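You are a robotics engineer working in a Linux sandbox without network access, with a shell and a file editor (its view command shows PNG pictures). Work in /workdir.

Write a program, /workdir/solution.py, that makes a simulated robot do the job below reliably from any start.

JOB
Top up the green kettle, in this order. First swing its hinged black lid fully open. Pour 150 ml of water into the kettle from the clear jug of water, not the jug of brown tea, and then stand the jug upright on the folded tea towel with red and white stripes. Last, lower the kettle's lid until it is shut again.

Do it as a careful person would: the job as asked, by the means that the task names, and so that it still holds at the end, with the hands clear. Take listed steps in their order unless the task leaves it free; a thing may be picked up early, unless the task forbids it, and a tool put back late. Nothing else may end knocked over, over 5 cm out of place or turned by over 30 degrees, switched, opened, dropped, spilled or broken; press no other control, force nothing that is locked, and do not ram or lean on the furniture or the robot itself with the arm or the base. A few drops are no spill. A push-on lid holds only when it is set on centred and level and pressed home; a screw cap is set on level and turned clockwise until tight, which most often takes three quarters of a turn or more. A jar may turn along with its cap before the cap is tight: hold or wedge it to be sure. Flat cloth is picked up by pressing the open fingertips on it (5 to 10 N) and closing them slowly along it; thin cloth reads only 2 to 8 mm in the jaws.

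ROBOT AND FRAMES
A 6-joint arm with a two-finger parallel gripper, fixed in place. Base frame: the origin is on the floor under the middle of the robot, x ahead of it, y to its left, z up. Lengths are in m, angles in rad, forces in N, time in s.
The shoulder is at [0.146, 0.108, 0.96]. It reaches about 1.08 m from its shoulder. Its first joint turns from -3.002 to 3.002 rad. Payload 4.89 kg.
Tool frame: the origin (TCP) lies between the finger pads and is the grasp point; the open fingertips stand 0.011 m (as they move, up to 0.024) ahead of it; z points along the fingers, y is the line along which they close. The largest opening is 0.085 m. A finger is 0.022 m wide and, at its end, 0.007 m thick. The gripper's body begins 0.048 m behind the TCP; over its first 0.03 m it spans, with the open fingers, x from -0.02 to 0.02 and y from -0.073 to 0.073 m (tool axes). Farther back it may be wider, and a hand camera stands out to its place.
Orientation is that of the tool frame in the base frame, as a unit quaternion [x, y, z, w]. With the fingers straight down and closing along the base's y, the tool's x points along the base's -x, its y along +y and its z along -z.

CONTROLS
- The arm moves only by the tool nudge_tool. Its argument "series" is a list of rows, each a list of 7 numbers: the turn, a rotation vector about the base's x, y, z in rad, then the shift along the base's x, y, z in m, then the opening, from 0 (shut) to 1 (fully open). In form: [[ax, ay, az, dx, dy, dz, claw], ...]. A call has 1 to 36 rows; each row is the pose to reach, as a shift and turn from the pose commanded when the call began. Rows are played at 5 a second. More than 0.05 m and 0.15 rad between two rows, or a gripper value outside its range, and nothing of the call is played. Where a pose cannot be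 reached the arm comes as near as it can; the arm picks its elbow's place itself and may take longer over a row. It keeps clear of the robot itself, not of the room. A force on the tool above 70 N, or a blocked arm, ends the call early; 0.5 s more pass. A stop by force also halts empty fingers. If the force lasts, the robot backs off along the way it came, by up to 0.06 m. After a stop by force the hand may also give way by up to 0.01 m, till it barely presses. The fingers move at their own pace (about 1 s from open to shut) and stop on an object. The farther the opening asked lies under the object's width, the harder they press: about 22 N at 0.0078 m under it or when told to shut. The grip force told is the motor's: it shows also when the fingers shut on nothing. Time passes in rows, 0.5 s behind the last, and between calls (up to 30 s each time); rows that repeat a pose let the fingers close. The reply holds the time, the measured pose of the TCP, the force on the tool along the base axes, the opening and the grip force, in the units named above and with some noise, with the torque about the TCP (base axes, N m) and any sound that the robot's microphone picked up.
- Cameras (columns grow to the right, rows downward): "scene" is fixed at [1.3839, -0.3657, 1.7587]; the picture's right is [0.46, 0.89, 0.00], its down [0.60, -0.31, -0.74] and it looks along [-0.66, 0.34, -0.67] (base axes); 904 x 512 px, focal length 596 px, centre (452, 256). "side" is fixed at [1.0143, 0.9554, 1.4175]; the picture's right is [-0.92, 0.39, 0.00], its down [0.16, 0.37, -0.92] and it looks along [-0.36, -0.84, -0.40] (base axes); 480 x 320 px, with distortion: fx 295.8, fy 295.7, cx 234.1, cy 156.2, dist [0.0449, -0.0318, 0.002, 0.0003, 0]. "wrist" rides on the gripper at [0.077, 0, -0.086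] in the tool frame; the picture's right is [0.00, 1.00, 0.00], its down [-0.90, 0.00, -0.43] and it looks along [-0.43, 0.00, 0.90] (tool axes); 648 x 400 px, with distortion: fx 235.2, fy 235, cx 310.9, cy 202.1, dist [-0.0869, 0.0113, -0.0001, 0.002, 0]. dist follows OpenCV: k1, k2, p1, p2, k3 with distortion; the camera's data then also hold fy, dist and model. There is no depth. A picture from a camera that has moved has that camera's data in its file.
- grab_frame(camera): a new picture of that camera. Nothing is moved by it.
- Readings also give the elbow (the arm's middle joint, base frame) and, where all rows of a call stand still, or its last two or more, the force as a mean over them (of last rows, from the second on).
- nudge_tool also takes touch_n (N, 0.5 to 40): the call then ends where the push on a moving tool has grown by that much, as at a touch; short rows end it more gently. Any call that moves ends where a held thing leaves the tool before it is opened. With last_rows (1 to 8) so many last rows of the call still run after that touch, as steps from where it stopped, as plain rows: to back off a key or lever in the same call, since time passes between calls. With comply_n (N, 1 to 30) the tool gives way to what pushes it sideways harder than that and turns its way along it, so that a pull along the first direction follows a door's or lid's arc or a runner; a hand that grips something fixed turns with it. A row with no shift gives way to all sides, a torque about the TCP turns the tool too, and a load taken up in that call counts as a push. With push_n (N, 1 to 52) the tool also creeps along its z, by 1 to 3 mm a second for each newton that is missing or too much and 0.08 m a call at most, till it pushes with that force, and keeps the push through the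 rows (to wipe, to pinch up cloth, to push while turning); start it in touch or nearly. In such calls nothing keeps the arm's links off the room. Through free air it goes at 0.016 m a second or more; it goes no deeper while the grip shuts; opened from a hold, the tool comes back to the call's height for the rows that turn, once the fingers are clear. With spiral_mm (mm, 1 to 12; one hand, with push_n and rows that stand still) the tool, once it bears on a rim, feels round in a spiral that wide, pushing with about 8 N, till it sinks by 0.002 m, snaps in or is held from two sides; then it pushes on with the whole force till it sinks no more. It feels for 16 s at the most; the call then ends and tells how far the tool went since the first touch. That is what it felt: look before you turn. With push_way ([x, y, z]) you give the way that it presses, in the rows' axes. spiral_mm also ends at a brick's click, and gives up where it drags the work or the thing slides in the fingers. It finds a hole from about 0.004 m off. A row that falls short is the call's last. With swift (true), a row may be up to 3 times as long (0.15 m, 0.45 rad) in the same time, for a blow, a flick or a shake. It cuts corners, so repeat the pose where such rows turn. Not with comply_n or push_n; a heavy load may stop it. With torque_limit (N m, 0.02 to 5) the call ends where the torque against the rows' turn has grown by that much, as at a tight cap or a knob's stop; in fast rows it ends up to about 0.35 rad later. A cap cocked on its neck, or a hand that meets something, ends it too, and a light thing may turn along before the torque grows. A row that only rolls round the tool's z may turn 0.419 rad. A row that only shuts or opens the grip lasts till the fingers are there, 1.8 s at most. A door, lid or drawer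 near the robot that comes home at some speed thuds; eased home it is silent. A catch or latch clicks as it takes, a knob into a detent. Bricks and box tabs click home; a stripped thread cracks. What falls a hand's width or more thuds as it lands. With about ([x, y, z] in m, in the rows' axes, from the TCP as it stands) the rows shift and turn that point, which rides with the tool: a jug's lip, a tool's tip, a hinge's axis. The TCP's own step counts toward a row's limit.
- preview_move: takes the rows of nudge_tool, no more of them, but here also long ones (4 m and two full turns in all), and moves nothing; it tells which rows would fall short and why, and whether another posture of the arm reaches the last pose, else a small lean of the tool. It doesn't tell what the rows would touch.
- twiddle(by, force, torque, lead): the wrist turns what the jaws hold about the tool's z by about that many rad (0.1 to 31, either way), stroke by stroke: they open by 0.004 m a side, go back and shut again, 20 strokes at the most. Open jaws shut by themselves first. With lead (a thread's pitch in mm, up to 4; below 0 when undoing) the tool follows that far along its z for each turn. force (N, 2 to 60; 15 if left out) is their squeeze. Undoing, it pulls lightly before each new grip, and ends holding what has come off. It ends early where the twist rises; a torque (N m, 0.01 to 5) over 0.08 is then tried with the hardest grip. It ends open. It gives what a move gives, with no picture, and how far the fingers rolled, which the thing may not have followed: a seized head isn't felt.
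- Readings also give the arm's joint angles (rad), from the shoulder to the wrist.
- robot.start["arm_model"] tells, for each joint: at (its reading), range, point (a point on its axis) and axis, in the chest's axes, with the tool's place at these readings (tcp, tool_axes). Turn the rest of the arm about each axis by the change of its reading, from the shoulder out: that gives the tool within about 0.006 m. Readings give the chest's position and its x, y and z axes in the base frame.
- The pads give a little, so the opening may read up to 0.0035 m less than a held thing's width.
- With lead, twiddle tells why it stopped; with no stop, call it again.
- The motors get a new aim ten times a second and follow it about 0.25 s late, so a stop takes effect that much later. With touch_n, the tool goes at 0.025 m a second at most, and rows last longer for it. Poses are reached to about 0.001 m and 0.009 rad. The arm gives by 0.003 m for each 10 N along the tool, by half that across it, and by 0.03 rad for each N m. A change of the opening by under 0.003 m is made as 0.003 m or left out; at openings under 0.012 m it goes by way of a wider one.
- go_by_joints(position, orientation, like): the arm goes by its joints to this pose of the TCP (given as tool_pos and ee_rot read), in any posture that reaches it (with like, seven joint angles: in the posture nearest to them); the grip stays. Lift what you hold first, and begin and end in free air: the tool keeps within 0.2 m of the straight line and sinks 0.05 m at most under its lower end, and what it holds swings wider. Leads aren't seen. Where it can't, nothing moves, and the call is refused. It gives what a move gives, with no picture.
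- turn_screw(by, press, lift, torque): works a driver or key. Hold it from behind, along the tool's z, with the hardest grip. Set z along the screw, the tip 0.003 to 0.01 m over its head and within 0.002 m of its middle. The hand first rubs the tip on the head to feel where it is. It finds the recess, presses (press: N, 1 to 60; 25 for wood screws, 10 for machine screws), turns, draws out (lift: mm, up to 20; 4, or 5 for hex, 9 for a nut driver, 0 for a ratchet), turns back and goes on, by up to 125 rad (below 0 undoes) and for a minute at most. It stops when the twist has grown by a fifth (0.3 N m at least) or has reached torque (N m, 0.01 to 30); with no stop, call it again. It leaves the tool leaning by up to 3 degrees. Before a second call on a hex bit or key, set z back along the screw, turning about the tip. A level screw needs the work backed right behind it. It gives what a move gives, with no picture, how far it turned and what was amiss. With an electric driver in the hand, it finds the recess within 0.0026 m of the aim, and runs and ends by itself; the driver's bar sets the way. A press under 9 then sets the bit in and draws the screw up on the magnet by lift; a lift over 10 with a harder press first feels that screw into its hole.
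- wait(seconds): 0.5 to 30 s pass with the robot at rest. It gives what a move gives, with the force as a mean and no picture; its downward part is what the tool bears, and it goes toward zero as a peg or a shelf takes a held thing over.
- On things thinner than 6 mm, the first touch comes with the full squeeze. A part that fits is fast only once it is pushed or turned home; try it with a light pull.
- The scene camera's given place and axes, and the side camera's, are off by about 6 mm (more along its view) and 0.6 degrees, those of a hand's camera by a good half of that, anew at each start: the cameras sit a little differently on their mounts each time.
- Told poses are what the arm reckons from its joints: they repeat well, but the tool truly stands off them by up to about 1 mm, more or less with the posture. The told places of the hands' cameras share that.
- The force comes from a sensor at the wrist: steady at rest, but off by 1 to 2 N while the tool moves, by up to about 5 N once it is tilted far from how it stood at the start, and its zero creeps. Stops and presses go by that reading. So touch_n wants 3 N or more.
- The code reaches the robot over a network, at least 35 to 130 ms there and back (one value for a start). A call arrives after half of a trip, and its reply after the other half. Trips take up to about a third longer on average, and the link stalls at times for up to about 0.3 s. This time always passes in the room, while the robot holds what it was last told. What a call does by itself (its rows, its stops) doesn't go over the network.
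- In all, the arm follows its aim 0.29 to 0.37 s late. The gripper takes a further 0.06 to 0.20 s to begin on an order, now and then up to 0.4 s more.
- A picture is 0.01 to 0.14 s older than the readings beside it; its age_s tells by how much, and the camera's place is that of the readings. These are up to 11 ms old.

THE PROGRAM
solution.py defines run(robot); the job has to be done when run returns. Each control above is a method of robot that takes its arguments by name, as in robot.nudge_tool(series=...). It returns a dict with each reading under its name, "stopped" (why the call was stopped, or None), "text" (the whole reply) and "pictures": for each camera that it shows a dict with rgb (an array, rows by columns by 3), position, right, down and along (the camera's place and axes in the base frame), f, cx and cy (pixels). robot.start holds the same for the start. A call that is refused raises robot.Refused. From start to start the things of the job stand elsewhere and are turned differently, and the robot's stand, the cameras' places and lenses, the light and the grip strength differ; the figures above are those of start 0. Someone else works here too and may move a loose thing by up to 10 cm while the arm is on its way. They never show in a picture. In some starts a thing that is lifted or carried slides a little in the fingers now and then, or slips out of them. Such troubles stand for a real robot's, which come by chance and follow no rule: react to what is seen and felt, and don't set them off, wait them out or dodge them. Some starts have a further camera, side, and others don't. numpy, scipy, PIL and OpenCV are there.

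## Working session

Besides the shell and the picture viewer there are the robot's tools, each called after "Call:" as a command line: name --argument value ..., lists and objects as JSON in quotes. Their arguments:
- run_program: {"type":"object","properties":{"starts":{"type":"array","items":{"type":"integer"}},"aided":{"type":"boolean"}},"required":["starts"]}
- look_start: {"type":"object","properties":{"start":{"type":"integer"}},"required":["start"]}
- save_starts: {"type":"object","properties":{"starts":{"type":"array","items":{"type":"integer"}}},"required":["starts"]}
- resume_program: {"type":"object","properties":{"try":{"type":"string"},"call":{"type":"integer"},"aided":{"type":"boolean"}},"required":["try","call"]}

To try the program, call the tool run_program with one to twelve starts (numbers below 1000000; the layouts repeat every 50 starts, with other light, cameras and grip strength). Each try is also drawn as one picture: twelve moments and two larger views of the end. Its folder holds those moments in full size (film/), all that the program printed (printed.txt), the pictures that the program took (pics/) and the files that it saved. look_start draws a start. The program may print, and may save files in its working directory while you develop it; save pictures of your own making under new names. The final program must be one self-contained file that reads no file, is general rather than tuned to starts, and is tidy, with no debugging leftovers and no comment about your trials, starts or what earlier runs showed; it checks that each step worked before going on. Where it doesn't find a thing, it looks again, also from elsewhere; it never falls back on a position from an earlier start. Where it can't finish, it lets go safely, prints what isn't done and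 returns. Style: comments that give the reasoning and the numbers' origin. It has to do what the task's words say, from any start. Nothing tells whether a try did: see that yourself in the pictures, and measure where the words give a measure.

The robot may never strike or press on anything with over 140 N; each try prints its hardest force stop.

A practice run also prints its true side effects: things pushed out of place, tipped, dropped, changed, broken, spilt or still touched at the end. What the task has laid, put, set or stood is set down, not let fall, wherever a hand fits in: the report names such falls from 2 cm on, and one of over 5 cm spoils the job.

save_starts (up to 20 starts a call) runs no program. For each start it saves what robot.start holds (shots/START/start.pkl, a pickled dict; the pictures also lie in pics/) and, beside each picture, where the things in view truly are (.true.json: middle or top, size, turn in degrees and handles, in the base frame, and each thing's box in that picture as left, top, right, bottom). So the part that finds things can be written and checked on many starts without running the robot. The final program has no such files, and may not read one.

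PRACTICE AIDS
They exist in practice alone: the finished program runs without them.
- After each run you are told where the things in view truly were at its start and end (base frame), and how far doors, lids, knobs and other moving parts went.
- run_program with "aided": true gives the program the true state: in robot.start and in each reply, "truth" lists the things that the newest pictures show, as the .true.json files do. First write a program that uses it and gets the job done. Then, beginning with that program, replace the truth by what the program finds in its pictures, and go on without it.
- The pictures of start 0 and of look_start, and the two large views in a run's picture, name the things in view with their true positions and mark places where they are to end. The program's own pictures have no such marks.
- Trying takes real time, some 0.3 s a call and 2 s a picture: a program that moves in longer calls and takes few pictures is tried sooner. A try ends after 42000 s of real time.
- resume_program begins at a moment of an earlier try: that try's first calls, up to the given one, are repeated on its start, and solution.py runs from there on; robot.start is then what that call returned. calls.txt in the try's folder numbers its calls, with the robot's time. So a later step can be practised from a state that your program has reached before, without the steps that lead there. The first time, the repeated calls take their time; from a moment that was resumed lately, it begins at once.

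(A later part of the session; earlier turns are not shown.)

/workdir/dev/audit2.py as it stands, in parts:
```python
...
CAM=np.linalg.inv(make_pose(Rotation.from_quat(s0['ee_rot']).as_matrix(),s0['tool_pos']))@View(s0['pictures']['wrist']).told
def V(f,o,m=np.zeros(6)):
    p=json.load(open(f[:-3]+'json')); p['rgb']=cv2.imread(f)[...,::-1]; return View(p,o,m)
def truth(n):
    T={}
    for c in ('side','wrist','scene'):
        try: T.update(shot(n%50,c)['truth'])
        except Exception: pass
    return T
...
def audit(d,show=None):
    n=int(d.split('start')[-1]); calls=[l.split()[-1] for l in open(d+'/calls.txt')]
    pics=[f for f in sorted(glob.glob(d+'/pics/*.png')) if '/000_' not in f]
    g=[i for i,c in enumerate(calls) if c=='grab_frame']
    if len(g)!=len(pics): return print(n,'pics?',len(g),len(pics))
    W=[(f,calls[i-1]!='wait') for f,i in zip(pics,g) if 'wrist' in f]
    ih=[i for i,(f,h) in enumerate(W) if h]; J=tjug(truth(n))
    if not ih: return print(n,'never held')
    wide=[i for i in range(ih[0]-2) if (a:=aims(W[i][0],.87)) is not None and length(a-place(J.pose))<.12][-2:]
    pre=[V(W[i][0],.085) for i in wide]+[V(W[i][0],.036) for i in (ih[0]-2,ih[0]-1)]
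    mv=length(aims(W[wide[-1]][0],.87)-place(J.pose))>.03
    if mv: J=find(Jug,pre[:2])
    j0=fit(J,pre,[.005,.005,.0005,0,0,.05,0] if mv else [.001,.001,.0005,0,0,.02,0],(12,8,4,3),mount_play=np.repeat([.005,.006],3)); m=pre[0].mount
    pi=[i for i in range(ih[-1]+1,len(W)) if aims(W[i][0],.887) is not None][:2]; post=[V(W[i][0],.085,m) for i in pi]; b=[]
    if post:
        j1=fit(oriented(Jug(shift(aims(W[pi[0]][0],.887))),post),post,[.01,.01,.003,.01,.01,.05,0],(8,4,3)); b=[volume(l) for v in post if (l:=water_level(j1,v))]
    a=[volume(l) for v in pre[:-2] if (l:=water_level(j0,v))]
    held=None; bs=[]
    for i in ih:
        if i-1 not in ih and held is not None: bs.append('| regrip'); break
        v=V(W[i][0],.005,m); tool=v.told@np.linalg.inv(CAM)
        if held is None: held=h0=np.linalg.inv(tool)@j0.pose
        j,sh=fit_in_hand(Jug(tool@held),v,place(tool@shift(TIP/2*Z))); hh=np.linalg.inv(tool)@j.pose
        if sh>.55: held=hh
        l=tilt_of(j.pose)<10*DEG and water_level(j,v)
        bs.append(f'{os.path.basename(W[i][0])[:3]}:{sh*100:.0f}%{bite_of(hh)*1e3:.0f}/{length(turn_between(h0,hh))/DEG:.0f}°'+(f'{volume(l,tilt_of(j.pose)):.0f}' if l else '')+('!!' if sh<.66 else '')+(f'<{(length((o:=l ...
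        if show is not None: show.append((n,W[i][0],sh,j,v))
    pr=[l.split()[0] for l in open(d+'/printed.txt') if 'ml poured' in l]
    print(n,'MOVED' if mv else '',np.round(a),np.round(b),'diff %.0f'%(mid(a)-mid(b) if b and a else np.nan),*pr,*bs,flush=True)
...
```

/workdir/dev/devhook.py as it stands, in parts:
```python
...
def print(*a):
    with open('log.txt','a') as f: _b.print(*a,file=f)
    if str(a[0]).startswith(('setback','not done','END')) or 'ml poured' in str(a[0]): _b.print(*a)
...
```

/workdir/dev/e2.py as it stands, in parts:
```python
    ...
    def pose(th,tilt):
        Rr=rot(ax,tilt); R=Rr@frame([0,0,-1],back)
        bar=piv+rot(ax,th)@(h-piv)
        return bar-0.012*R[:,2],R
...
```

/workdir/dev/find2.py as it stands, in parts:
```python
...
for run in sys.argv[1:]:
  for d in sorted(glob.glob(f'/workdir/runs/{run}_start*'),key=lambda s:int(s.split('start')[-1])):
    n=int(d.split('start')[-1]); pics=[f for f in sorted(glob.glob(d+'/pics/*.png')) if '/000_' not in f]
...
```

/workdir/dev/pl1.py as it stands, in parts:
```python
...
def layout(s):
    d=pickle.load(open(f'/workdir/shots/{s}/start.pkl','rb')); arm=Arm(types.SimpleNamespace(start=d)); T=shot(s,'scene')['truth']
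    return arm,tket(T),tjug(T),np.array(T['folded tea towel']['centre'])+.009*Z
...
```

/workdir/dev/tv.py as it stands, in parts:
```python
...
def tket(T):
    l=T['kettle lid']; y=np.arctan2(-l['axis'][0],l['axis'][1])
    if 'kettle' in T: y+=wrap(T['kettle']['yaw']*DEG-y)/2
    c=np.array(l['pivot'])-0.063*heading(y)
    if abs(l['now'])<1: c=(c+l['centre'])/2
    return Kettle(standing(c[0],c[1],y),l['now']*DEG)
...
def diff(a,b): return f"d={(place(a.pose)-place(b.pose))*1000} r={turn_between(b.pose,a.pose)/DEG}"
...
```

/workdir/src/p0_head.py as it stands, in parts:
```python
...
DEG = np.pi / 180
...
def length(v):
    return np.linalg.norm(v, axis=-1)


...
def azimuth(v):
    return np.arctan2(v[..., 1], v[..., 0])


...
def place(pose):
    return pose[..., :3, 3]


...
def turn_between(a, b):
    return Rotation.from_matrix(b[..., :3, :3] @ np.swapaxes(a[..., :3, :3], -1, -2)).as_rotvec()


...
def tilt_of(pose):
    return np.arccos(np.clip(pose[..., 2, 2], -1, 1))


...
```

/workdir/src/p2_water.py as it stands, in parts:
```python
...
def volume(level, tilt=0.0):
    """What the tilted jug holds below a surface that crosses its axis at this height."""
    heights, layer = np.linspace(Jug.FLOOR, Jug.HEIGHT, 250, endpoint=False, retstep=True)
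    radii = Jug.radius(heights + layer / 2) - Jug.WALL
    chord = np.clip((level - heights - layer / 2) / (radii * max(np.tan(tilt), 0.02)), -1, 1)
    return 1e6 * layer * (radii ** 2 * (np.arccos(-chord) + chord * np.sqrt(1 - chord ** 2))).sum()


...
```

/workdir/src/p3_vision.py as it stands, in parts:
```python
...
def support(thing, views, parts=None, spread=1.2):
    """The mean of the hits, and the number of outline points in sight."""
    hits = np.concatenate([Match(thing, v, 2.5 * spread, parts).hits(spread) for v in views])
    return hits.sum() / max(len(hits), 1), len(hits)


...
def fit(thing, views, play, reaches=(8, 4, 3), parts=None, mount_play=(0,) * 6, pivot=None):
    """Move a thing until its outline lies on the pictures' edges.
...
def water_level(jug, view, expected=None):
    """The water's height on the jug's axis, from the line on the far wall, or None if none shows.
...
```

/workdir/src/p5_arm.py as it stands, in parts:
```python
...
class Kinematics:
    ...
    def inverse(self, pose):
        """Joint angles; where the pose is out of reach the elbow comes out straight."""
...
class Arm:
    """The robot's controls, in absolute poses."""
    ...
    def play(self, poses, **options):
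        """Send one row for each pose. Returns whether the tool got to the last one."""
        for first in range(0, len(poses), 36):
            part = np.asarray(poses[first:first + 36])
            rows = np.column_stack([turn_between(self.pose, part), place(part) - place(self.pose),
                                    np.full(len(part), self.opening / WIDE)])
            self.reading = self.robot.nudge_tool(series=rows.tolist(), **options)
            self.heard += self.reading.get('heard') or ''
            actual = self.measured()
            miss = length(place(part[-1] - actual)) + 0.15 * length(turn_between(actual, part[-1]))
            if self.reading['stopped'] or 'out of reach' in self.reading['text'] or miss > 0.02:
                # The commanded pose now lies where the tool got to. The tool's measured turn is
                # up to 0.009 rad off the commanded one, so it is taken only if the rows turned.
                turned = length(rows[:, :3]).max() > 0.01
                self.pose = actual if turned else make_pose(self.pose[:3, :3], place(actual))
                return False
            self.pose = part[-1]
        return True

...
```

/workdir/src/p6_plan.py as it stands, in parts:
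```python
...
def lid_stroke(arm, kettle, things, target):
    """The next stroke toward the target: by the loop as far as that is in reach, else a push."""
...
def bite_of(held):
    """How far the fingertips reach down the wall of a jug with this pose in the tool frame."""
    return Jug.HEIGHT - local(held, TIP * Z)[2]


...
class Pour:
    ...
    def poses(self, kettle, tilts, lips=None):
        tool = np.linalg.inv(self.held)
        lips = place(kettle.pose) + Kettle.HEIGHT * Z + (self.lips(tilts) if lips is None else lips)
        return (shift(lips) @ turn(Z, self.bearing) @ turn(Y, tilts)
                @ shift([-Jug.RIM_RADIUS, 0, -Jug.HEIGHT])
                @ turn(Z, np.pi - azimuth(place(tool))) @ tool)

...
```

View /workdir/v/a.png

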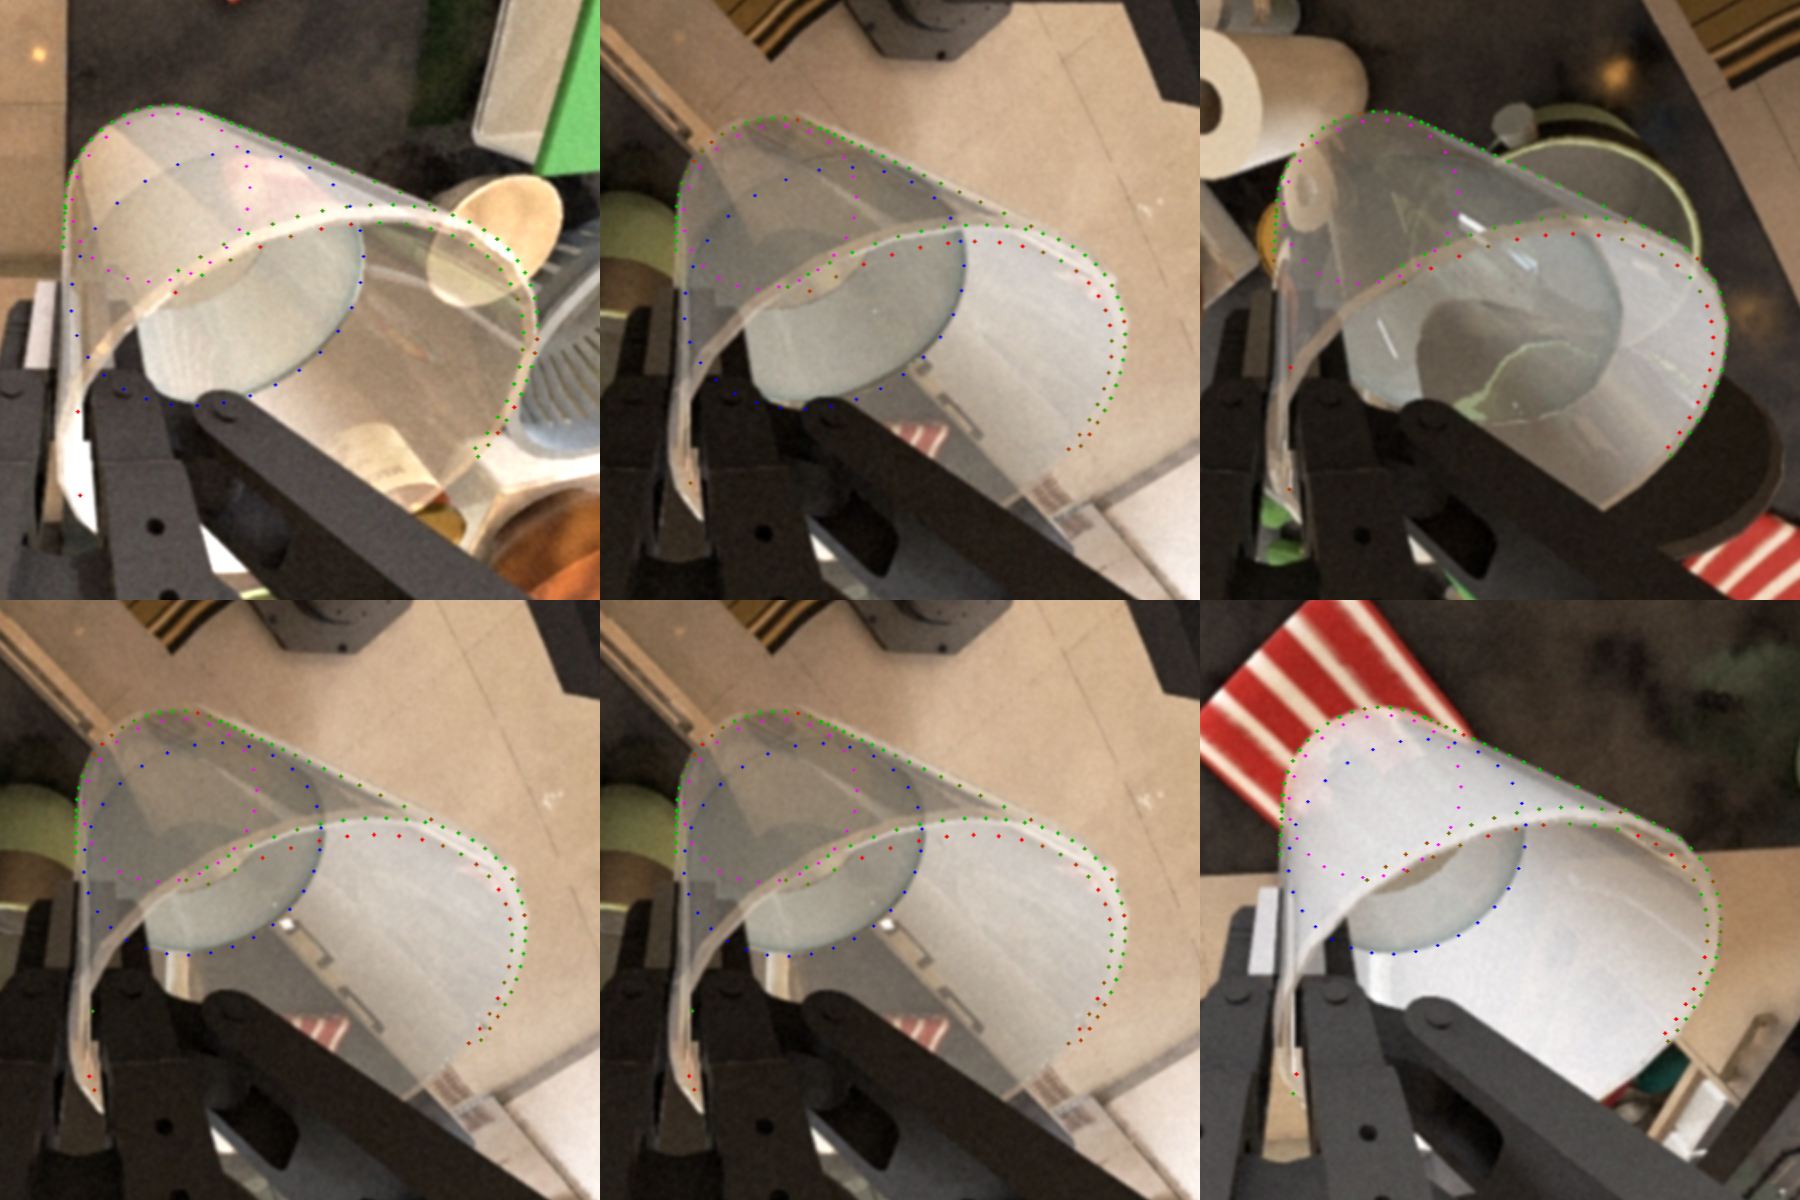

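```bash
cd /workdir/dev && cat > amt.py <<'E'
from audit2 import *
import io,contextlib,re
K=Arm(types.SimpleNamespace(start=s0)).kinematics; R=[]
for run in sys.argv[2:]:
  for d in sorted(glob.glob(f'/workdir/runs/{run}_start*')):
    sh=[]; o=io.StringIO()
    with contextlib.redirect_stdout(o): audit(d,sh)
    m=re.search(r'diff (\d+) (\d+)',o.getvalue()); k=[i for i,s in enumerate(sh) if tilt_of(s[3].pose)>20*DEG]
    if not m or len(k)!=1: continue
    k=k[0]; tools=[s[4].told@np.linalg.inv(CAM) for s in sh]; H=[np.linalg.inv(t)@s[3].pose for t,s in zip(tools,sh)]
    vol=lambda i,e:(l:=water_level(sh[i][3],sh[i][4],e)) and volume(l,tilt_of(sh[i][3].pose)) or np.nan
    w0=vol(0,None); pre=[vol(i,w0) for i in range(k)]; post=[vol(i,w0-148) for i in range(k+1,len(sh))]
    tl=[turn_between(H[0],h)[0]*np.sign(place(h)[1])/DEG for h in H]
    L=[l.split() for l in open(d+'/calls.txt')]; pics=[f for f in sorted(glob.glob(d+'/pics/*.png')) if '/000_' not in f]; g=[i for i,c in enumerate(L) if c[-1]=='grab_frame']; c=g[pics.index(sh[k][1])]
    while L[c+1][-1]!='nudge_tool': c+=1
    dur=float(L[c+1][1])-float(L[c][1]); jp=sh[k][3].pose
    R.append([sh[0][0],int(m[1]),int(m[2]),np.nanmedian(pre)-np.nanmean(post),w0,w0-np.nanmedian(pre),vol(k,w0)-w0,tl[k-1],tl[k],tl[k+1],bite_of(H[k])*1e3,(bite_of(H[k])-bite_of(H[k+1]))*1e3,dur,K.inverse(tools[k])[2],K.inverse(tools[k])[4],azimuth(jp[:3,2])/DEG%360,np.sign(place(H[0])[1])])
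np.save(sys.argv[1],np.array(R))
E
(python amt.py /tmp/r0.npy 028 029 032 &); python amt.py /tmp/r1.npy 035 039 042; sleep 5; python - <<'E'
import numpy as np; np.set_printoptions(precision=1,suppress=True,linewidth=200)
R=np.r_[np.load('/tmp/r0.npy'),np.load('/tmp/r1.npy')]; N='n stand own hand w0 w0err wpoised tpre tpoised tpost bite slide dur elbow swivel bearing mirror'.split(); print(N)
y=(R[:,1]+R[:,3])/2; print(R[np.argsort(y)]); print(R[:,1:4].mean(0),R[:,1:4].std(0),y.std())
for i,n in enumerate(N):
    ok=np.isfinite(R[:,i]); print(n,'%.2f'%np.corrcoef(y[ok],R[ok,i])[0,1],end=' ')
print(np.cov(R[:,1:4].T))
E
```

```text
['n', 'stand', 'own', 'hand', 'w0', 'w0err', 'wpoised', 'tpre', 'tpoised', 'tpost', 'bite', 'slide', 'dur', 'elbow', 'swivel', 'bearing', 'mirror']
[[    48.     133.     144.     132.     452.6      0.     -12.9      1.2      0.8      0.7     37.3      4.3      5.8      0.5      1.6    148.9      1. ]
 [773510.     136.     151.     143.4    422.8      0.6    -21.5      1.4      0.6      1.3     42.9     -0.9      5.5      0.8      1.7    134.2      1. ]
 [    49.     144.     143.     142.8    369.2      2.3     -9.4      0.4      0.2      0.2     47.8      0.       5.6      0.7      1.4    159.9      1. ]
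 [408961.     143.     146.     144.9    458.6      1.8    -17.1      0.5      0.5      0.3     42.8      0.1      5.5      0.8      1.1    215.2     -1. ]
 [    27.     148.     143.     140.3    423.6      0.     -26.6      0.1     -0.1      0.      46.      -0.1      5.5      0.7      1.1    159.5     -1. ]
 [   171.     147.     143.     141.9    419.1      0.6    -18.1      0.7      0.5      0.5     46.6     -0.1      5.6      1.2      1.3    185.2      1. ]
 [ 15534.     144.     143.     145.7    428.3     -0.2    -23.7      1.       0.9      0.9     45.6     -0.       5.5      1.       1.1    225.8     -1. ]
 [    46.     144.     146.     146.1    374.       2.3    -25.9      0.5      0.6      0.4     51.8      0.2      5.4      1.       2.1    100.       1. ]
 [   227.     145.     144.     145.9    444.3     -1.4    -23.9      0.5     -0.3     -0.4     39.5      1.6      5.6      0.7      1.4    190.5      1. ]
 [248837.     147.     144.     144.5    388.1      0.9    -18.4      0.5      0.6      0.4     51.8      0.1      5.5      1.       2.      89.7     -1. ]
 [    43.     148.     146.     143.9    383.8      2.9    -23.6      0.4      0.5      0.2     50.2      0.4      5.6      1.       1.3    175.1     -1. ]
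 [    44.     147.     145.     145.     458.1      0.6    -21.1      0.3      0.3      0.1     42.9      0.4      6.5      0.4      1.4    160.5      1. ]
 [    26.     146.     146.     146.2    355.9      1.4     -0.9      0.7      0.5      0.5     53.1     -0.       5.5      1.       1.3    180.2      1. ]
 [423500.     152.     144.     140.7    459.8     -2.6    -19.4      0.2     -0.      -0.      35.9     -0.1      6.2      0.8      1.4    217.8      1. ]
 [    24.     146.     146.     147.9    366.5     -0.      -4.1      1.       0.7      0.5     49.5      1.       5.5      0.8      1.4    164.7     -1. ]
 [770039.     149.     144.     145.     362.8     -1.3     -0.7      0.4      0.2      0.2     50.6     -0.       5.4      1.1      1.5    155.      -1. ]
 [    23.     147.     150.     147.1    400.5      2.4    -18.9      0.5      0.4      0.2     48.9      0.1      5.5      1.2      1.4    159.7      1. ]
 [   133.     147.     148.     147.6    397.6      0.3    -28.9      0.4      0.4      0.7     51.8      1.6      5.6      1.1      1.9    109.      -1. ]
 [190458.     148.     142.     147.6    326.1     -1.7    -18.8      0.4      0.4      0.3     51.9      0.1      5.5      1.       2.2     85.1      1. ]
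 [ 52503.     152.     144.     143.8    438.       0.     -14.5      0.9      0.5     -0.      42.7      0.3      5.6      1.       1.4    167.4     -1. ]
 [    25.     149.     147.     146.9    363.7      2.5     -6.       0.5      0.5      0.5     52.2     -0.2      5.7      0.7      1.1    194.6      1. ]
 [ 89956.     149.     147.     147.8    433.5      0.     -22.7      0.9      0.6      0.7     45.7     -0.2      5.4      0.9      1.3    175.3     -1. ]
 [    40.     154.     150.     142.8    395.1      0.     -18.       0.      -0.2      0.1     50.2     -0.5      5.5      0.6      1.8     90.5     -1. ]
 [    45.     149.     143.     148.1    380.8      0.      -0.       0.6      0.5      0.5     52.7      0.       5.6      0.7      1.3    170.2      1. ]
 [   184.     151.     145.     146.6    381.1      0.     -25.5      1.       0.8      0.8     51.4     -0.1      5.7      1.1      1.     225.4     -1. ]
 [873402.     152.     144.     145.7    434.7     -2.1    -15.4     -0.1     -0.       0.      44.4     -0.1      5.5      0.8      1.1    255.3      1. ]
 [767854.     150.     152.     148.3    446.5      1.8    -17.1      0.8      0.7      0.7     43.4      0.3      5.4      0.8      1.1    240.5     -1. ]
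 [  4433.     150.     148.     148.9    444.1      0.4    -19.8      0.5      0.5      0.4     43.8      0.1      5.6      1.       1.8    115.1     -1. ]
 [137736.     150.     147.     149.2    448.4      0.6    -21.       0.5      0.6     -0.1     43.6      1.7      5.4      0.9      1.5    159.7     -1. ]
 [592401.     151.     148.     148.3    339.6      0.     -24.2      0.4      0.3      0.3     52.3     -0.1      5.6      1.2      1.     245.      -1. ]
 [    42.     153.     144.     146.3    331.       0.6     -1.6      0.6      0.6      0.5     52.4      0.1      5.5      0.7      1.     265.2      1. ]
 [   235.     149.     152.     151.5    420.4     -0.7    -27.5      0.8      0.6      0.7     48.3     -0.4      5.6      0.9      1.8    116.3      1. ]
 [    28.     155.     143.     146.4    418.4      1.1    -24.5      0.4      0.3      0.2     47.6      0.1      5.3      0.8      1.3    181.      -1. ]
 [  1332.     151.     152.     150.7    332.8      2.      -4.1      0.2      0.       0.1     52.1      1.1      5.6      0.8      1.2    190.1     -1. ]
 [    29.     155.     144.     146.9    373.4      0.5     -3.       0.1     -0.      -0.1     51.7      0.1      5.6      1.3      1.1    215.4     -1. ]
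 [    41.     154.     149.     148.9    413.5      0.     -19.5      0.4      0.2      0.4     45.      -0.5      5.6      1.1      1.8    118.2      1. ]
 [    22.     153.     152.     150.2    411.2     -0.     -26.5      0.8      0.4      0.6     48.3     -0.5      5.5      0.8      1.9    115.       1. ]
 [614109.     155.     148.     149.8    410.6     -0.4    -22.7      0.3     -0.3     -0.4     45.6     -0.1      5.5      1.1      1.1    213.9     -1. ]
 [   130.     152.     147.     153.3    367.4      1.8    -23.2      0.7      0.5      0.6     51.5     -0.4      5.4      0.4      2.1     79.4      1. ]
 [   231.     151.     151.     154.4    361.8      0.6    -22.6      0.5      0.3      0.4     52.       0.       5.5      0.9      1.1    195.       1. ]
 [261957.     154.     156.     152.     427.4      1.4    -19.9      0.5      0.3      0.3     45.6     -0.1      5.5      1.1      1.7    129.4      1. ]
 [413005.     153.     151.     153.6    425.4      0.     -20.       0.2      0.1      0.1     46.9     -0.       5.5      1.1      1.1    244.7     -1. ]
 [   278.     155.     151.     152.4    381.4     -0.5    -16.2      0.2      0.4      0.2     51.7      2.3      5.6      0.9      1.3    180.9     -1. ]
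 [559938.     155.     151.     152.5    403.7      3.     -20.6      0.4      0.3      0.3     50.1     -0.       5.5      0.6      1.     224.5     -1. ]
 [    20.     154.     153.     153.7    427.6      2.4    -22.3      0.8      0.6      0.7     46.8     -0.1      5.5      0.6      1.2    210.6     -1. ]
 [    20.     155.     154.     153.3    427.7      2.4    -20.5      0.5      0.4      0.4     47.      -0.3      5.6      0.6      1.2    210.      -1. ]
 [   124.     157.     153.     151.9    337.       1.     -24.3      0.5      0.3      0.5     52.1     -0.4      5.6      0.9      1.6    140.3     -1. ]
 [ 26635.     153.     152.     156.8    404.5     -1.7    -26.7      0.7      0.4      0.5     48.6      0.7      5.4      1.       1.9    116.6      1. ]
 [    21.     154.     155.     156.     345.       1.2    -21.9     -0.1      0.      -0.      52.8      0.2      5.5      1.3      1.2    185.4     -1. ]
 [    47.     157.     155.     156.3    396.9     -0.1    -17.1      0.2      0.1      0.1     50.8      0.2      5.6      1.2      1.6    134.9     -1. ]
 [    90.     163.     155.     158.5    380.5      0.     -27.5     -0.      -0.3     -0.8     51.       1.1      5.4      0.6      1.8     95.3     -1. ]
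 [  7140.     164.     155.     164.3    331.      -2.     -20.7      0.1      0.7      1.2     44.9      0.5      5.5      0.4      0.9    215.4     -1. ]]
[150.4 148.  148.4] [5.4 4.  5.2] 4.963716153447743
n -0.12 stand 0.94 own 0.68 hand 0.93 w0 -0.33 w0err -0.08 wpoised -0.21 tpre -0.48 tpoised -0.26 tpost -0.18 bite 0.35 slide -0.23 dur -0.25 elbow 0.01 swivel -0.09 bearing 0.05 mirror -0.32 [[29.5 11.6 21.5]
 [11.6 16.7 16.3]
 [21.5 16.3 28. ]]
```

```bash
cd /workdir/dev && cat > kk.py <<'E'
from audit2 import *
d='/workdir/runs/042_start261957'; K0=tket(truth(261957)); L=[l.split() for l in open(d+'/calls.txt')]
pics=[f for f in sorted(glob.glob(d+'/pics/*.png')) if '/000_' not in f]; g=[c for c in L if c[-1]=='grab_frame']; ims=[]; st=0
for f,c in zip(pics,g):
    if 'wrist' not in f: continue
    v=V(f,.085); dist=length(place(v.told)-place(K0.pose)-.15*Z)
    if dist>.31: continue
    best=max((fit(replace(K0,state=s*DEG),[v],[.01,.01,.001,0,0,.03,.1],(14,8,4,3)) for s in (0,45,60,95)),key=lambda k:np.prod(support(k,[v])))
    print(os.path.basename(f)[:3],c[:2],'%.2f'%dist,diff(best,K0),'%.1f'%(best.state/DEG),'%.2f %d'%support(best,[v]))
E
python kk.py; awk '$4=="nudge_tool"{printf "%s:%s ", $1,$2}' ../runs/042_start261957/calls.txt; ls ../runs/042_start261957/film
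```

```text
013 ['11', '14.7'] 0.29 d=[ 2.8598 -0.7207  0.7012] r=[ 0.      0.     -0.2539] -1.3 0.68 289
018 ['16', '17.8'] 0.29 d=[ 3.0627 -0.3939  0.336 ] r=[0.     0.     0.2293] -1.2 0.71 282
020 ['18', '19.1'] 0.29 d=[ 3.1382 -0.3786  0.4278] r=[0.    0.    0.177] -1.2 0.71 283
026 ['23', '24.9'] 0.25 d=[-1.8371  0.6361  0.2021] r=[ 0.      0.     -0.8236] -0.4 0.72 291
028 ['25', '26.2'] 0.25 d=[-1.7945  0.658   0.1882] r=[ 0.      0.     -0.8065] -0.4 0.72 290
033 ['30', '31.4'] 0.29 d=[-0.4943  4.6453 -0.2447] r=[ 0.      0.     -0.2571] -2.0 0.69 261
037 ['33', '35.9'] 0.29 d=[-0.5219  4.5995 -0.2981] r=[ 0.      0.     -0.2251] -1.6 0.69 259
043 ['38', '42.6'] 0.22 d=[ 0.4749 -1.2426  0.5497] r=[ 0.      0.     -0.2068] -0.7 0.72 273
047 ['41', '47.1'] 0.17 d=[ 0.7383 -1.5657  0.4919] r=[0.     0.     0.3454] -0.2 0.68 239
056 ['48', '63.4'] 0.29 d=[13.3224  6.8664  0.9683] r=[0.     0.     1.0193] 87.3 0.71 303
071 ['61', '79.4'] 0.28 d=[ 8.769  10.9698 -2.1059] r=[0.   0.   0.27] -7.1 0.61 280
074 ['64', '84.2'] 0.28 d=[ 8.7394 11.0029 -2.1669] r=[0.     0.     0.3573] -7.2 0.59 279
080 ['69', '91.7'] 0.29 d=[13.1473  6.8974  1.0801] r=[0.     0.     1.0811] 87.5 0.71 303
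084 ['72', '96.3'] 0.25 d=[13.4263  7.1914  1.1871] r=[0.     0.     1.0505] 87.5 0.70 284
091 ['78', '104.6'] 0.30 d=[13.7165  6.7385  1.3164] r=[ 0.      0.     -0.1152] -1.8 0.62 316
105 ['91', '116.1'] 0.28 d=[12.715   7.2362 -2.7716] r=[0.     0.     1.4655] -6.9 0.58 280
108 ['93', '118.3'] 0.28 d=[12.7483  7.2632 -2.7857] r=[0.     0.     1.3677] -6.7 0.58 280
113 ['98', '122.4'] 0.25 d=[-0.1314 -6.29    0.2938] r=[0.     0.     0.7226] -0.7 0.29 83
115 ['100', '123.6'] 0.25 d=[-0.2017 -5.6185  0.1604] r=[0.     0.     0.5237] -1.4 0.28 83
130 ['114', '139.8'] 0.30 d=[14.6823 -2.8001  0.1226] r=[ 0.      0.     -0.6253] 0.0 0.42 57
134 ['117', '145.1'] 0.28 d=[ 8.9299  7.1241 -0.0061] r=[0.     0.     0.0019] 0.0 0.41 25
136 ['119', '147.0'] 0.28 d=[ 3.0299  2.5386 -0.0356] r=[0.     0.     0.0018] 0.0 0.14 25
142 ['125', '155.4'] 0.29 d=[ 5.6731 10.6859  0.3095] r=[0.     0.     1.4437] -4.7 0.30 280
149 ['130', '167.0'] 0.29 d=[ 5.298  11.473   0.3459] r=[0.    0.    0.664] -6.8 0.29 280
150 ['131', '167.3'] 0.29 d=[12.534  11.0402  0.7814] r=[0.     0.     2.7231] -6.7 0.51 275
184 ['163', '207.1'] 0.28 d=[15.2915  8.9253 -2.0671] r=[0.    0.    1.274] -9.3 0.64 270
187 ['166', '211.3'] 0.28 d=[15.1006  8.7895 -1.9935] r=[0.     0.     1.2396] -11.3 0.65 250
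196 ['174', '223.2'] 0.29 d=[11.6616 11.203  -0.6606] r=[0.     0.     0.7264] 0.8 0.41 257
206 ['183', '242.2'] 0.23 d=[11.7383 11.0793  0.2966] r=[0.     0.     1.5109] -6.4 0.52 263
212 ['189', '248.2'] 0.24 d=[12.2989 10.2304  1.5845] r=[0.     0.     2.0959] -4.8 0.61 260
214 ['191', '249.5'] 0.24 d=[12.4866 10.1633  1.3636] r=[0.     0.     2.0137] -3.9 0.61 258
219 ['196', '253.6'] 0.29 d=[12.6642 10.0919 -1.0963] r=[0.     0.     0.8682] -0.5 0.69 301
1:2.5 4:6.9 9:13.5 14:16.6 21:23.7 28:30.2 31:34.6 36:41.3 39:45.9 42:48.5 43:56.4 44:57.9 45:60.0 46:62.1 51:68.9 52:70.8 59:78.1 62:83.0 67:90.5 70:95.1 73:97.8 74:99.9 75:101.2 76:103.3 81:106.9 82:108.6 89:114.9 96:121.2 103:126.7 106:133.7 107:135.4 112:138.5 115:143.9 118:146.9 120:149.9 124:155.3 126:158.4 128:164.0 129:166.9 134:172.4 138:175.4 139:179.4 140:180.9 141:183.6 142:185.5 143:187.2 146:191.6 149:195.9 154:199.6 161:205.9 164:210.1 169:217.4 172:221.9 175:224.7 176:232.6 177:233.9 178:235.8 179:237.5 180:238.8 181:240.9 186:245.3 187:247.0 194:252.3 197:258.4 00_0s.png
01_15s.png
02_31s.png
03_56s.png
04_73s.png
05_96s.png
06_118s.png
07_137s.png
08_167s.png
09_196s.png
10_223s.png
11_259s.png
```

```bash
cd /workdir/dev && python - <<'E'
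from pl1 import *
import cv2
D='/workdir/runs/042_start261957/'
ims=[cv2.resize(cv2.imread(D+f)[90:290,270:450],None,fx=3,fy=3,interpolation=cv2.INTER_CUBIC) for f in ('film/02_31s.png','film/03_56s.png','film/04_73s.png')]
cv2.imwrite('/workdir/v/a.png',np.clip((np.hstack(ims)/255)**.6*300,0,255).astype(np.uint8))
for s in range(50):
    try: arm,k,j,t=layout(s)
    except Exception: continue
    st=lid_stroke(arm,k,[j],97*DEG); r=turn_between(st.poses[2],st.poses[-3])@k.pose[:3,1]
    print(s,'yaw %.0f to %.0f hand turn %.0f'%(azimuth(k.pose[:3,0])/DEG,st.angles[-1]/DEG,r/DEG),end=' | ')
E
grep -l . ../runs/*_start7/log.txt ../runs/*_start57/log.txt ../runs/*_start107/log.txt 2>/dev/null; cat trace.py
```

```text
0 yaw 129 to 97 hand turn 27 | 1 yaw -21 to 60 hand turn -2 | 2 yaw -179 to 97 hand turn 42 | 3 yaw -101 to 97 hand turn 62 | 4 yaw 150 to 97 hand turn 42 | 5 yaw -22 to 60 hand turn -2 | 6 yaw -94 to 97 hand turn 47 | 7 yaw 39 to 97 hand turn 67 | 8 yaw -1 to 60 hand turn -2 | 9 yaw -83 to 97 hand turn 35 | 10 yaw 82 to 97 hand turn 62 | 11 yaw -72 to 60 hand turn 18 | 12 yaw 8 to 60 hand turn -2 | 13 yaw -172 to 97 hand turn 42 | 14 yaw -91 to 97 hand turn 35 | 15 yaw 162 to 97 hand turn 42 | 16 yaw 74 to 97 hand turn 82 | 17 yaw 179 to 97 hand turn 62 | 18 yaw -95 to 97 hand turn 82 | 19 yaw 76 to 97 hand turn 62 | 20 yaw -81 to 60 hand turn 30 | 21 yaw -85 to 97 hand turn 47 | 22 yaw 29 to 60 hand turn 18 | 23 yaw 75 to 97 hand turn 82 | 24 yaw 77 to 97 hand turn 62 | 25 yaw 99 to 97 hand turn 42 | 26 yaw 99 to 97 hand turn 42 | 27 yaw 108 to 97 hand turn 42 | 28 yaw -90 to 97 hand turn 35 | 29 yaw -75 to 97 hand turn 47 | 30 yaw 154 to 97 hand turn 42 | 31 yaw 103 to 97 hand turn 42 | 32 yaw -122 to 97 hand turn 62 | 33 yaw 44 to 97 hand turn 47 | 34 yaw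 -44 to 60 hand turn -2 | 35 yaw 24 to 60 hand turn -2 | 36 yaw -109 to 97 hand turn 47 | 37 yaw 1 to 60 hand turn -2 | 38 yaw 168 to 97 hand turn 42 | 39 yaw -115 to 97 hand turn 62 | 40 yaw 177 to 97 hand turn 27 | 41 yaw 24 to 60 hand turn 10 | 42 yaw -169 to 97 hand turn 62 | 43 yaw -97 to 97 hand turn 47 | 44 yaw 99 to 97 hand turn 42 | 45 yaw -101 to 97 hand turn 35 | 46 yaw 7 to 60 hand turn -2 | 47 yaw 44 to 97 hand turn 47 | 48 yaw 69 to 97 hand turn 82 | 49 yaw 74 to 97 hand turn 62 | ../runs/024_start7/log.txt
../runs/026_start57/log.txt
# ---- development only: tracing
import time as _t
np.set_printoptions(precision=2,suppress=True,linewidth=200)
def _diff(a,b): return f"d={(place(a.pose)-place(b.pose))*1000} r={turn_between(b.pose,a.pose)/DEG}"
def _true(th):
    try: t=true_kettle() if isinstance(th,Kettle) else true_jug()
    except KeyError: return f'at {place(th.pose)*1000} yaw {azimuth(th.pose[:3,0])/DEG:.1f} tilt {tilt_of(th.pose)/DEG:.1f}'+(f' lid {th.state/DEG:.1f}' if isinstance(th,Kettle) else '')
    return _diff(th,t)+(f' lid {th.state/DEG:.1f}/{t.state/DEG:.1f}' if isinstance(th,Kettle) else '')
def _wrap(cls,name,after):
    f=getattr(cls,name)
    def g(s,*a,**k):
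        r=f(s,*a,**k); after(s,r,*a,**k); return r
    setattr(cls,name,g)
def _T(j): return f"[{j.arm.reading['time']:.0f}s f{j.arm.robot.n}]"
_wrap(Job,'locate',lambda j,r,v: print(_T(j),'locate',bool(r),j.kettle and _true(j.kettle),'|',j.jug and _true(j.jug),'| towel',None if j.towel is None else j.towel*1000))
_wrap(Job,'measure',lambda j,r,*a: print(_T(j),'measure',type(r[0]).__name__,_true(r[0]),'sup',[f'{support(r[0],[v])[0]:.2f}/{support(r[0],[v])[1]}' for v in r[1]],'mount',j.arm.mount*1000,*([[round(volume(water_level(r[0],v) or 0)) for v in r[1]]] if isinstance(r[0],Jug) else [])))
def _conf(j,th):
    try: _confirm(j,th)
    finally:
        v=j.view
        if support(th,[v])[1]>3:
            s=fit(th,[v],[.005,.005,.001,0,0,.02,.01],(10,6,4)); print(_T(j),'confirm',type(th).__name__,'%.2f/%d'%support(s,[v],spread=1.8),'%.1f mm'%length((place(s.pose)-place(th.pose))*1000))
_confirm=Job.confirm; Job.confirm=_conf
_fih=fit_in_hand; _share=[0]
def fit_in_hand(*a):
    r=_fih(*a); _share[0]=r[1]; return r
def _looked(j,v):
    j.view=v
    if j.held is not None: print(_T(j),f'inhand {_share[0]:.2f} bite {bite_of(j.held)*1000:.1f} tilt {tilt_of(j.arm.pose@j.held)/DEG:.1f}/{TRUTH.get("water jug",{}).get("tilt")} w {j.arm.width()*1000:.1f} ml',j.water_seen and round(j.water_seen,1))
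_wrap(Job,'look',_looked)
_wrap(Arm,'grip',lambda a,r,o: o==0 and print('  shut',a.width(),a.reading['finger_force'],a.reading['contact_force']))
_wrap(Arm,'glide',lambda a,r,p,**k: ('touch_n' in k or not r) and print('  glide',list(k.values()),r,str(a.reading['stopped'])[:50],a.reading['contact_force'],'left',(place(p[-1])-place(a.measured()))*1000))
def _fn(name,after):
    f=globals()[name]
    def g(*a):
        t=_t.time(); r=f(*a); print('  '+name,f'{_t.time()-t:.1f}s',None if r is None else after(r)); return r
    globals()[name]=g
_fn('lid_stroke',lambda s:f"{'hold' if s.opening else 'push'} {s.angles[0]/DEG:.0f}>{s.angles[-1]/DEG:.0f} el {np.arcsin(np.clip(-s.poses[[2,-3],2,2],-1,1))/DEG}")
_fn('plan_grasp',lambda g:f"around {azimuth(place(np.linalg.inv(g.held)))/DEG:.0f} lean {np.arccos(-g.held[2,2])/DEG:.0f} bite {bite_of(g.held)*1000:.0f}")
_fn('find_towel',lambda t:t*1000)
def _tip(j,p,a):
    w=j.water
    print(_T(j),f'TIP water {w:.1f} amount {a:.1f} brim {p.brim/DEG:.1f} peak {peak_tilt(w,a)/DEG:.2f} bearing {p.bearing/DEG} beyond {p.beyond*1000} beside {p.beside*1000} gap {p.gap*1000} short {p.short*1000}')
    if DRY: j.filled=w+150
    else: _realtip(j,p,a)
_realtip=Job.tip; Job.tip=_tip
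_wk=Job.watch_kettle
def _wk2(j):
    n=j.arm.robot.n; k=j.kettle; t=_t.process_time()
    try: _wk(j)
    finally:
        _pk.dump(dict(first=n+1,last=j.arm.robot.n,pose=k.pose,state=k.state,mount=j.arm.mount,width=j.arm.width(),jug=None if j.held is None else j.arm.pose@j.held,tool=j.arm.pose),open(f'w{n+1:03d}.pkl','wb'))
        print(_T(j),'watch',f'{_t.process_time()-t:.1f}s')
Job.watch_kettle=_wk2
_run=run
def run(robot):
    t=_t.time(); r=Spy(robot); _run(r); print('END sim',r.last['time'],'real',round(_t.time()-t))
```

View /workdir/v/a.png

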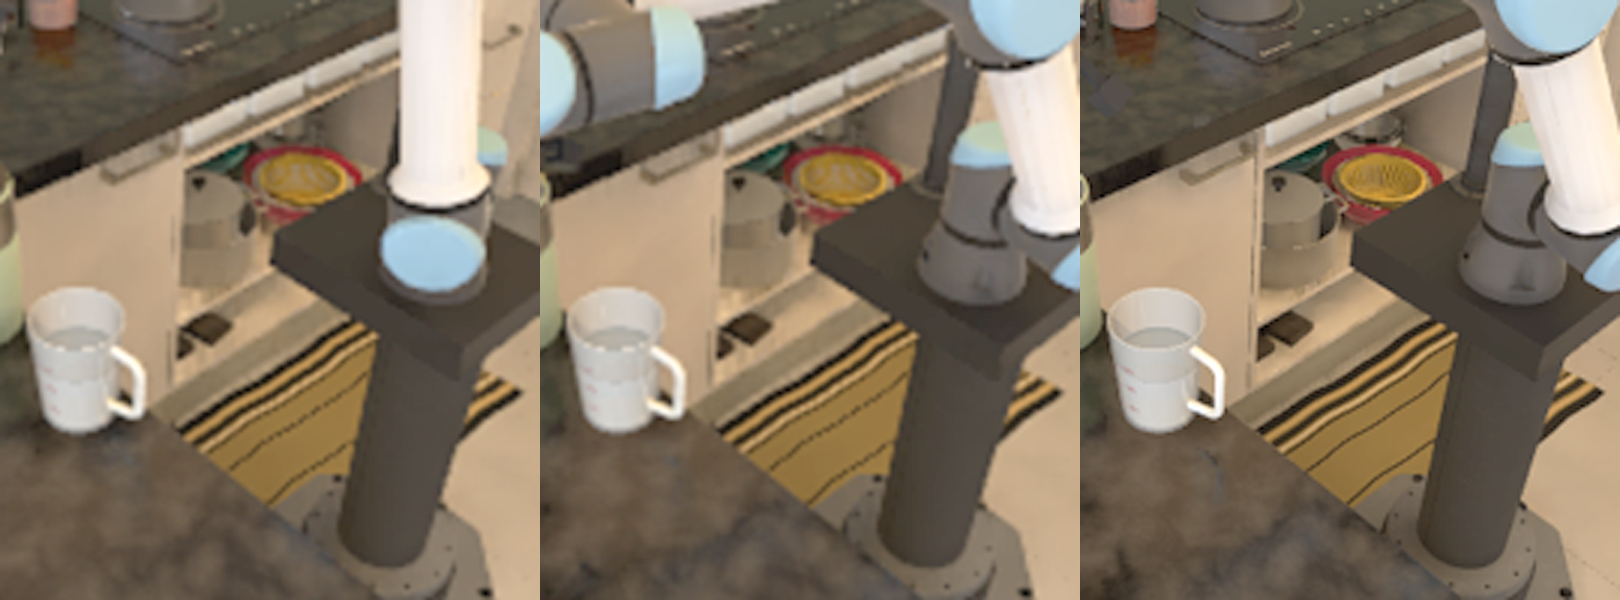

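```bash
cd /workdir && ls && wc -l solution.py && cmp solution.py solution_040.py && echo same
```

```text
crops.py
dev
mk.sh
mont.py
pics
runs
shots
solution.py
solution_028.py
solution_035.py
solution_036.py
solution_040.py
src
src_bak_015
src_bak_024
src_bak_027
src_bak_031
src_bak_035
src_bak_036
src_bak_040
start0
summ.py
v
1696 solution.py
same
```

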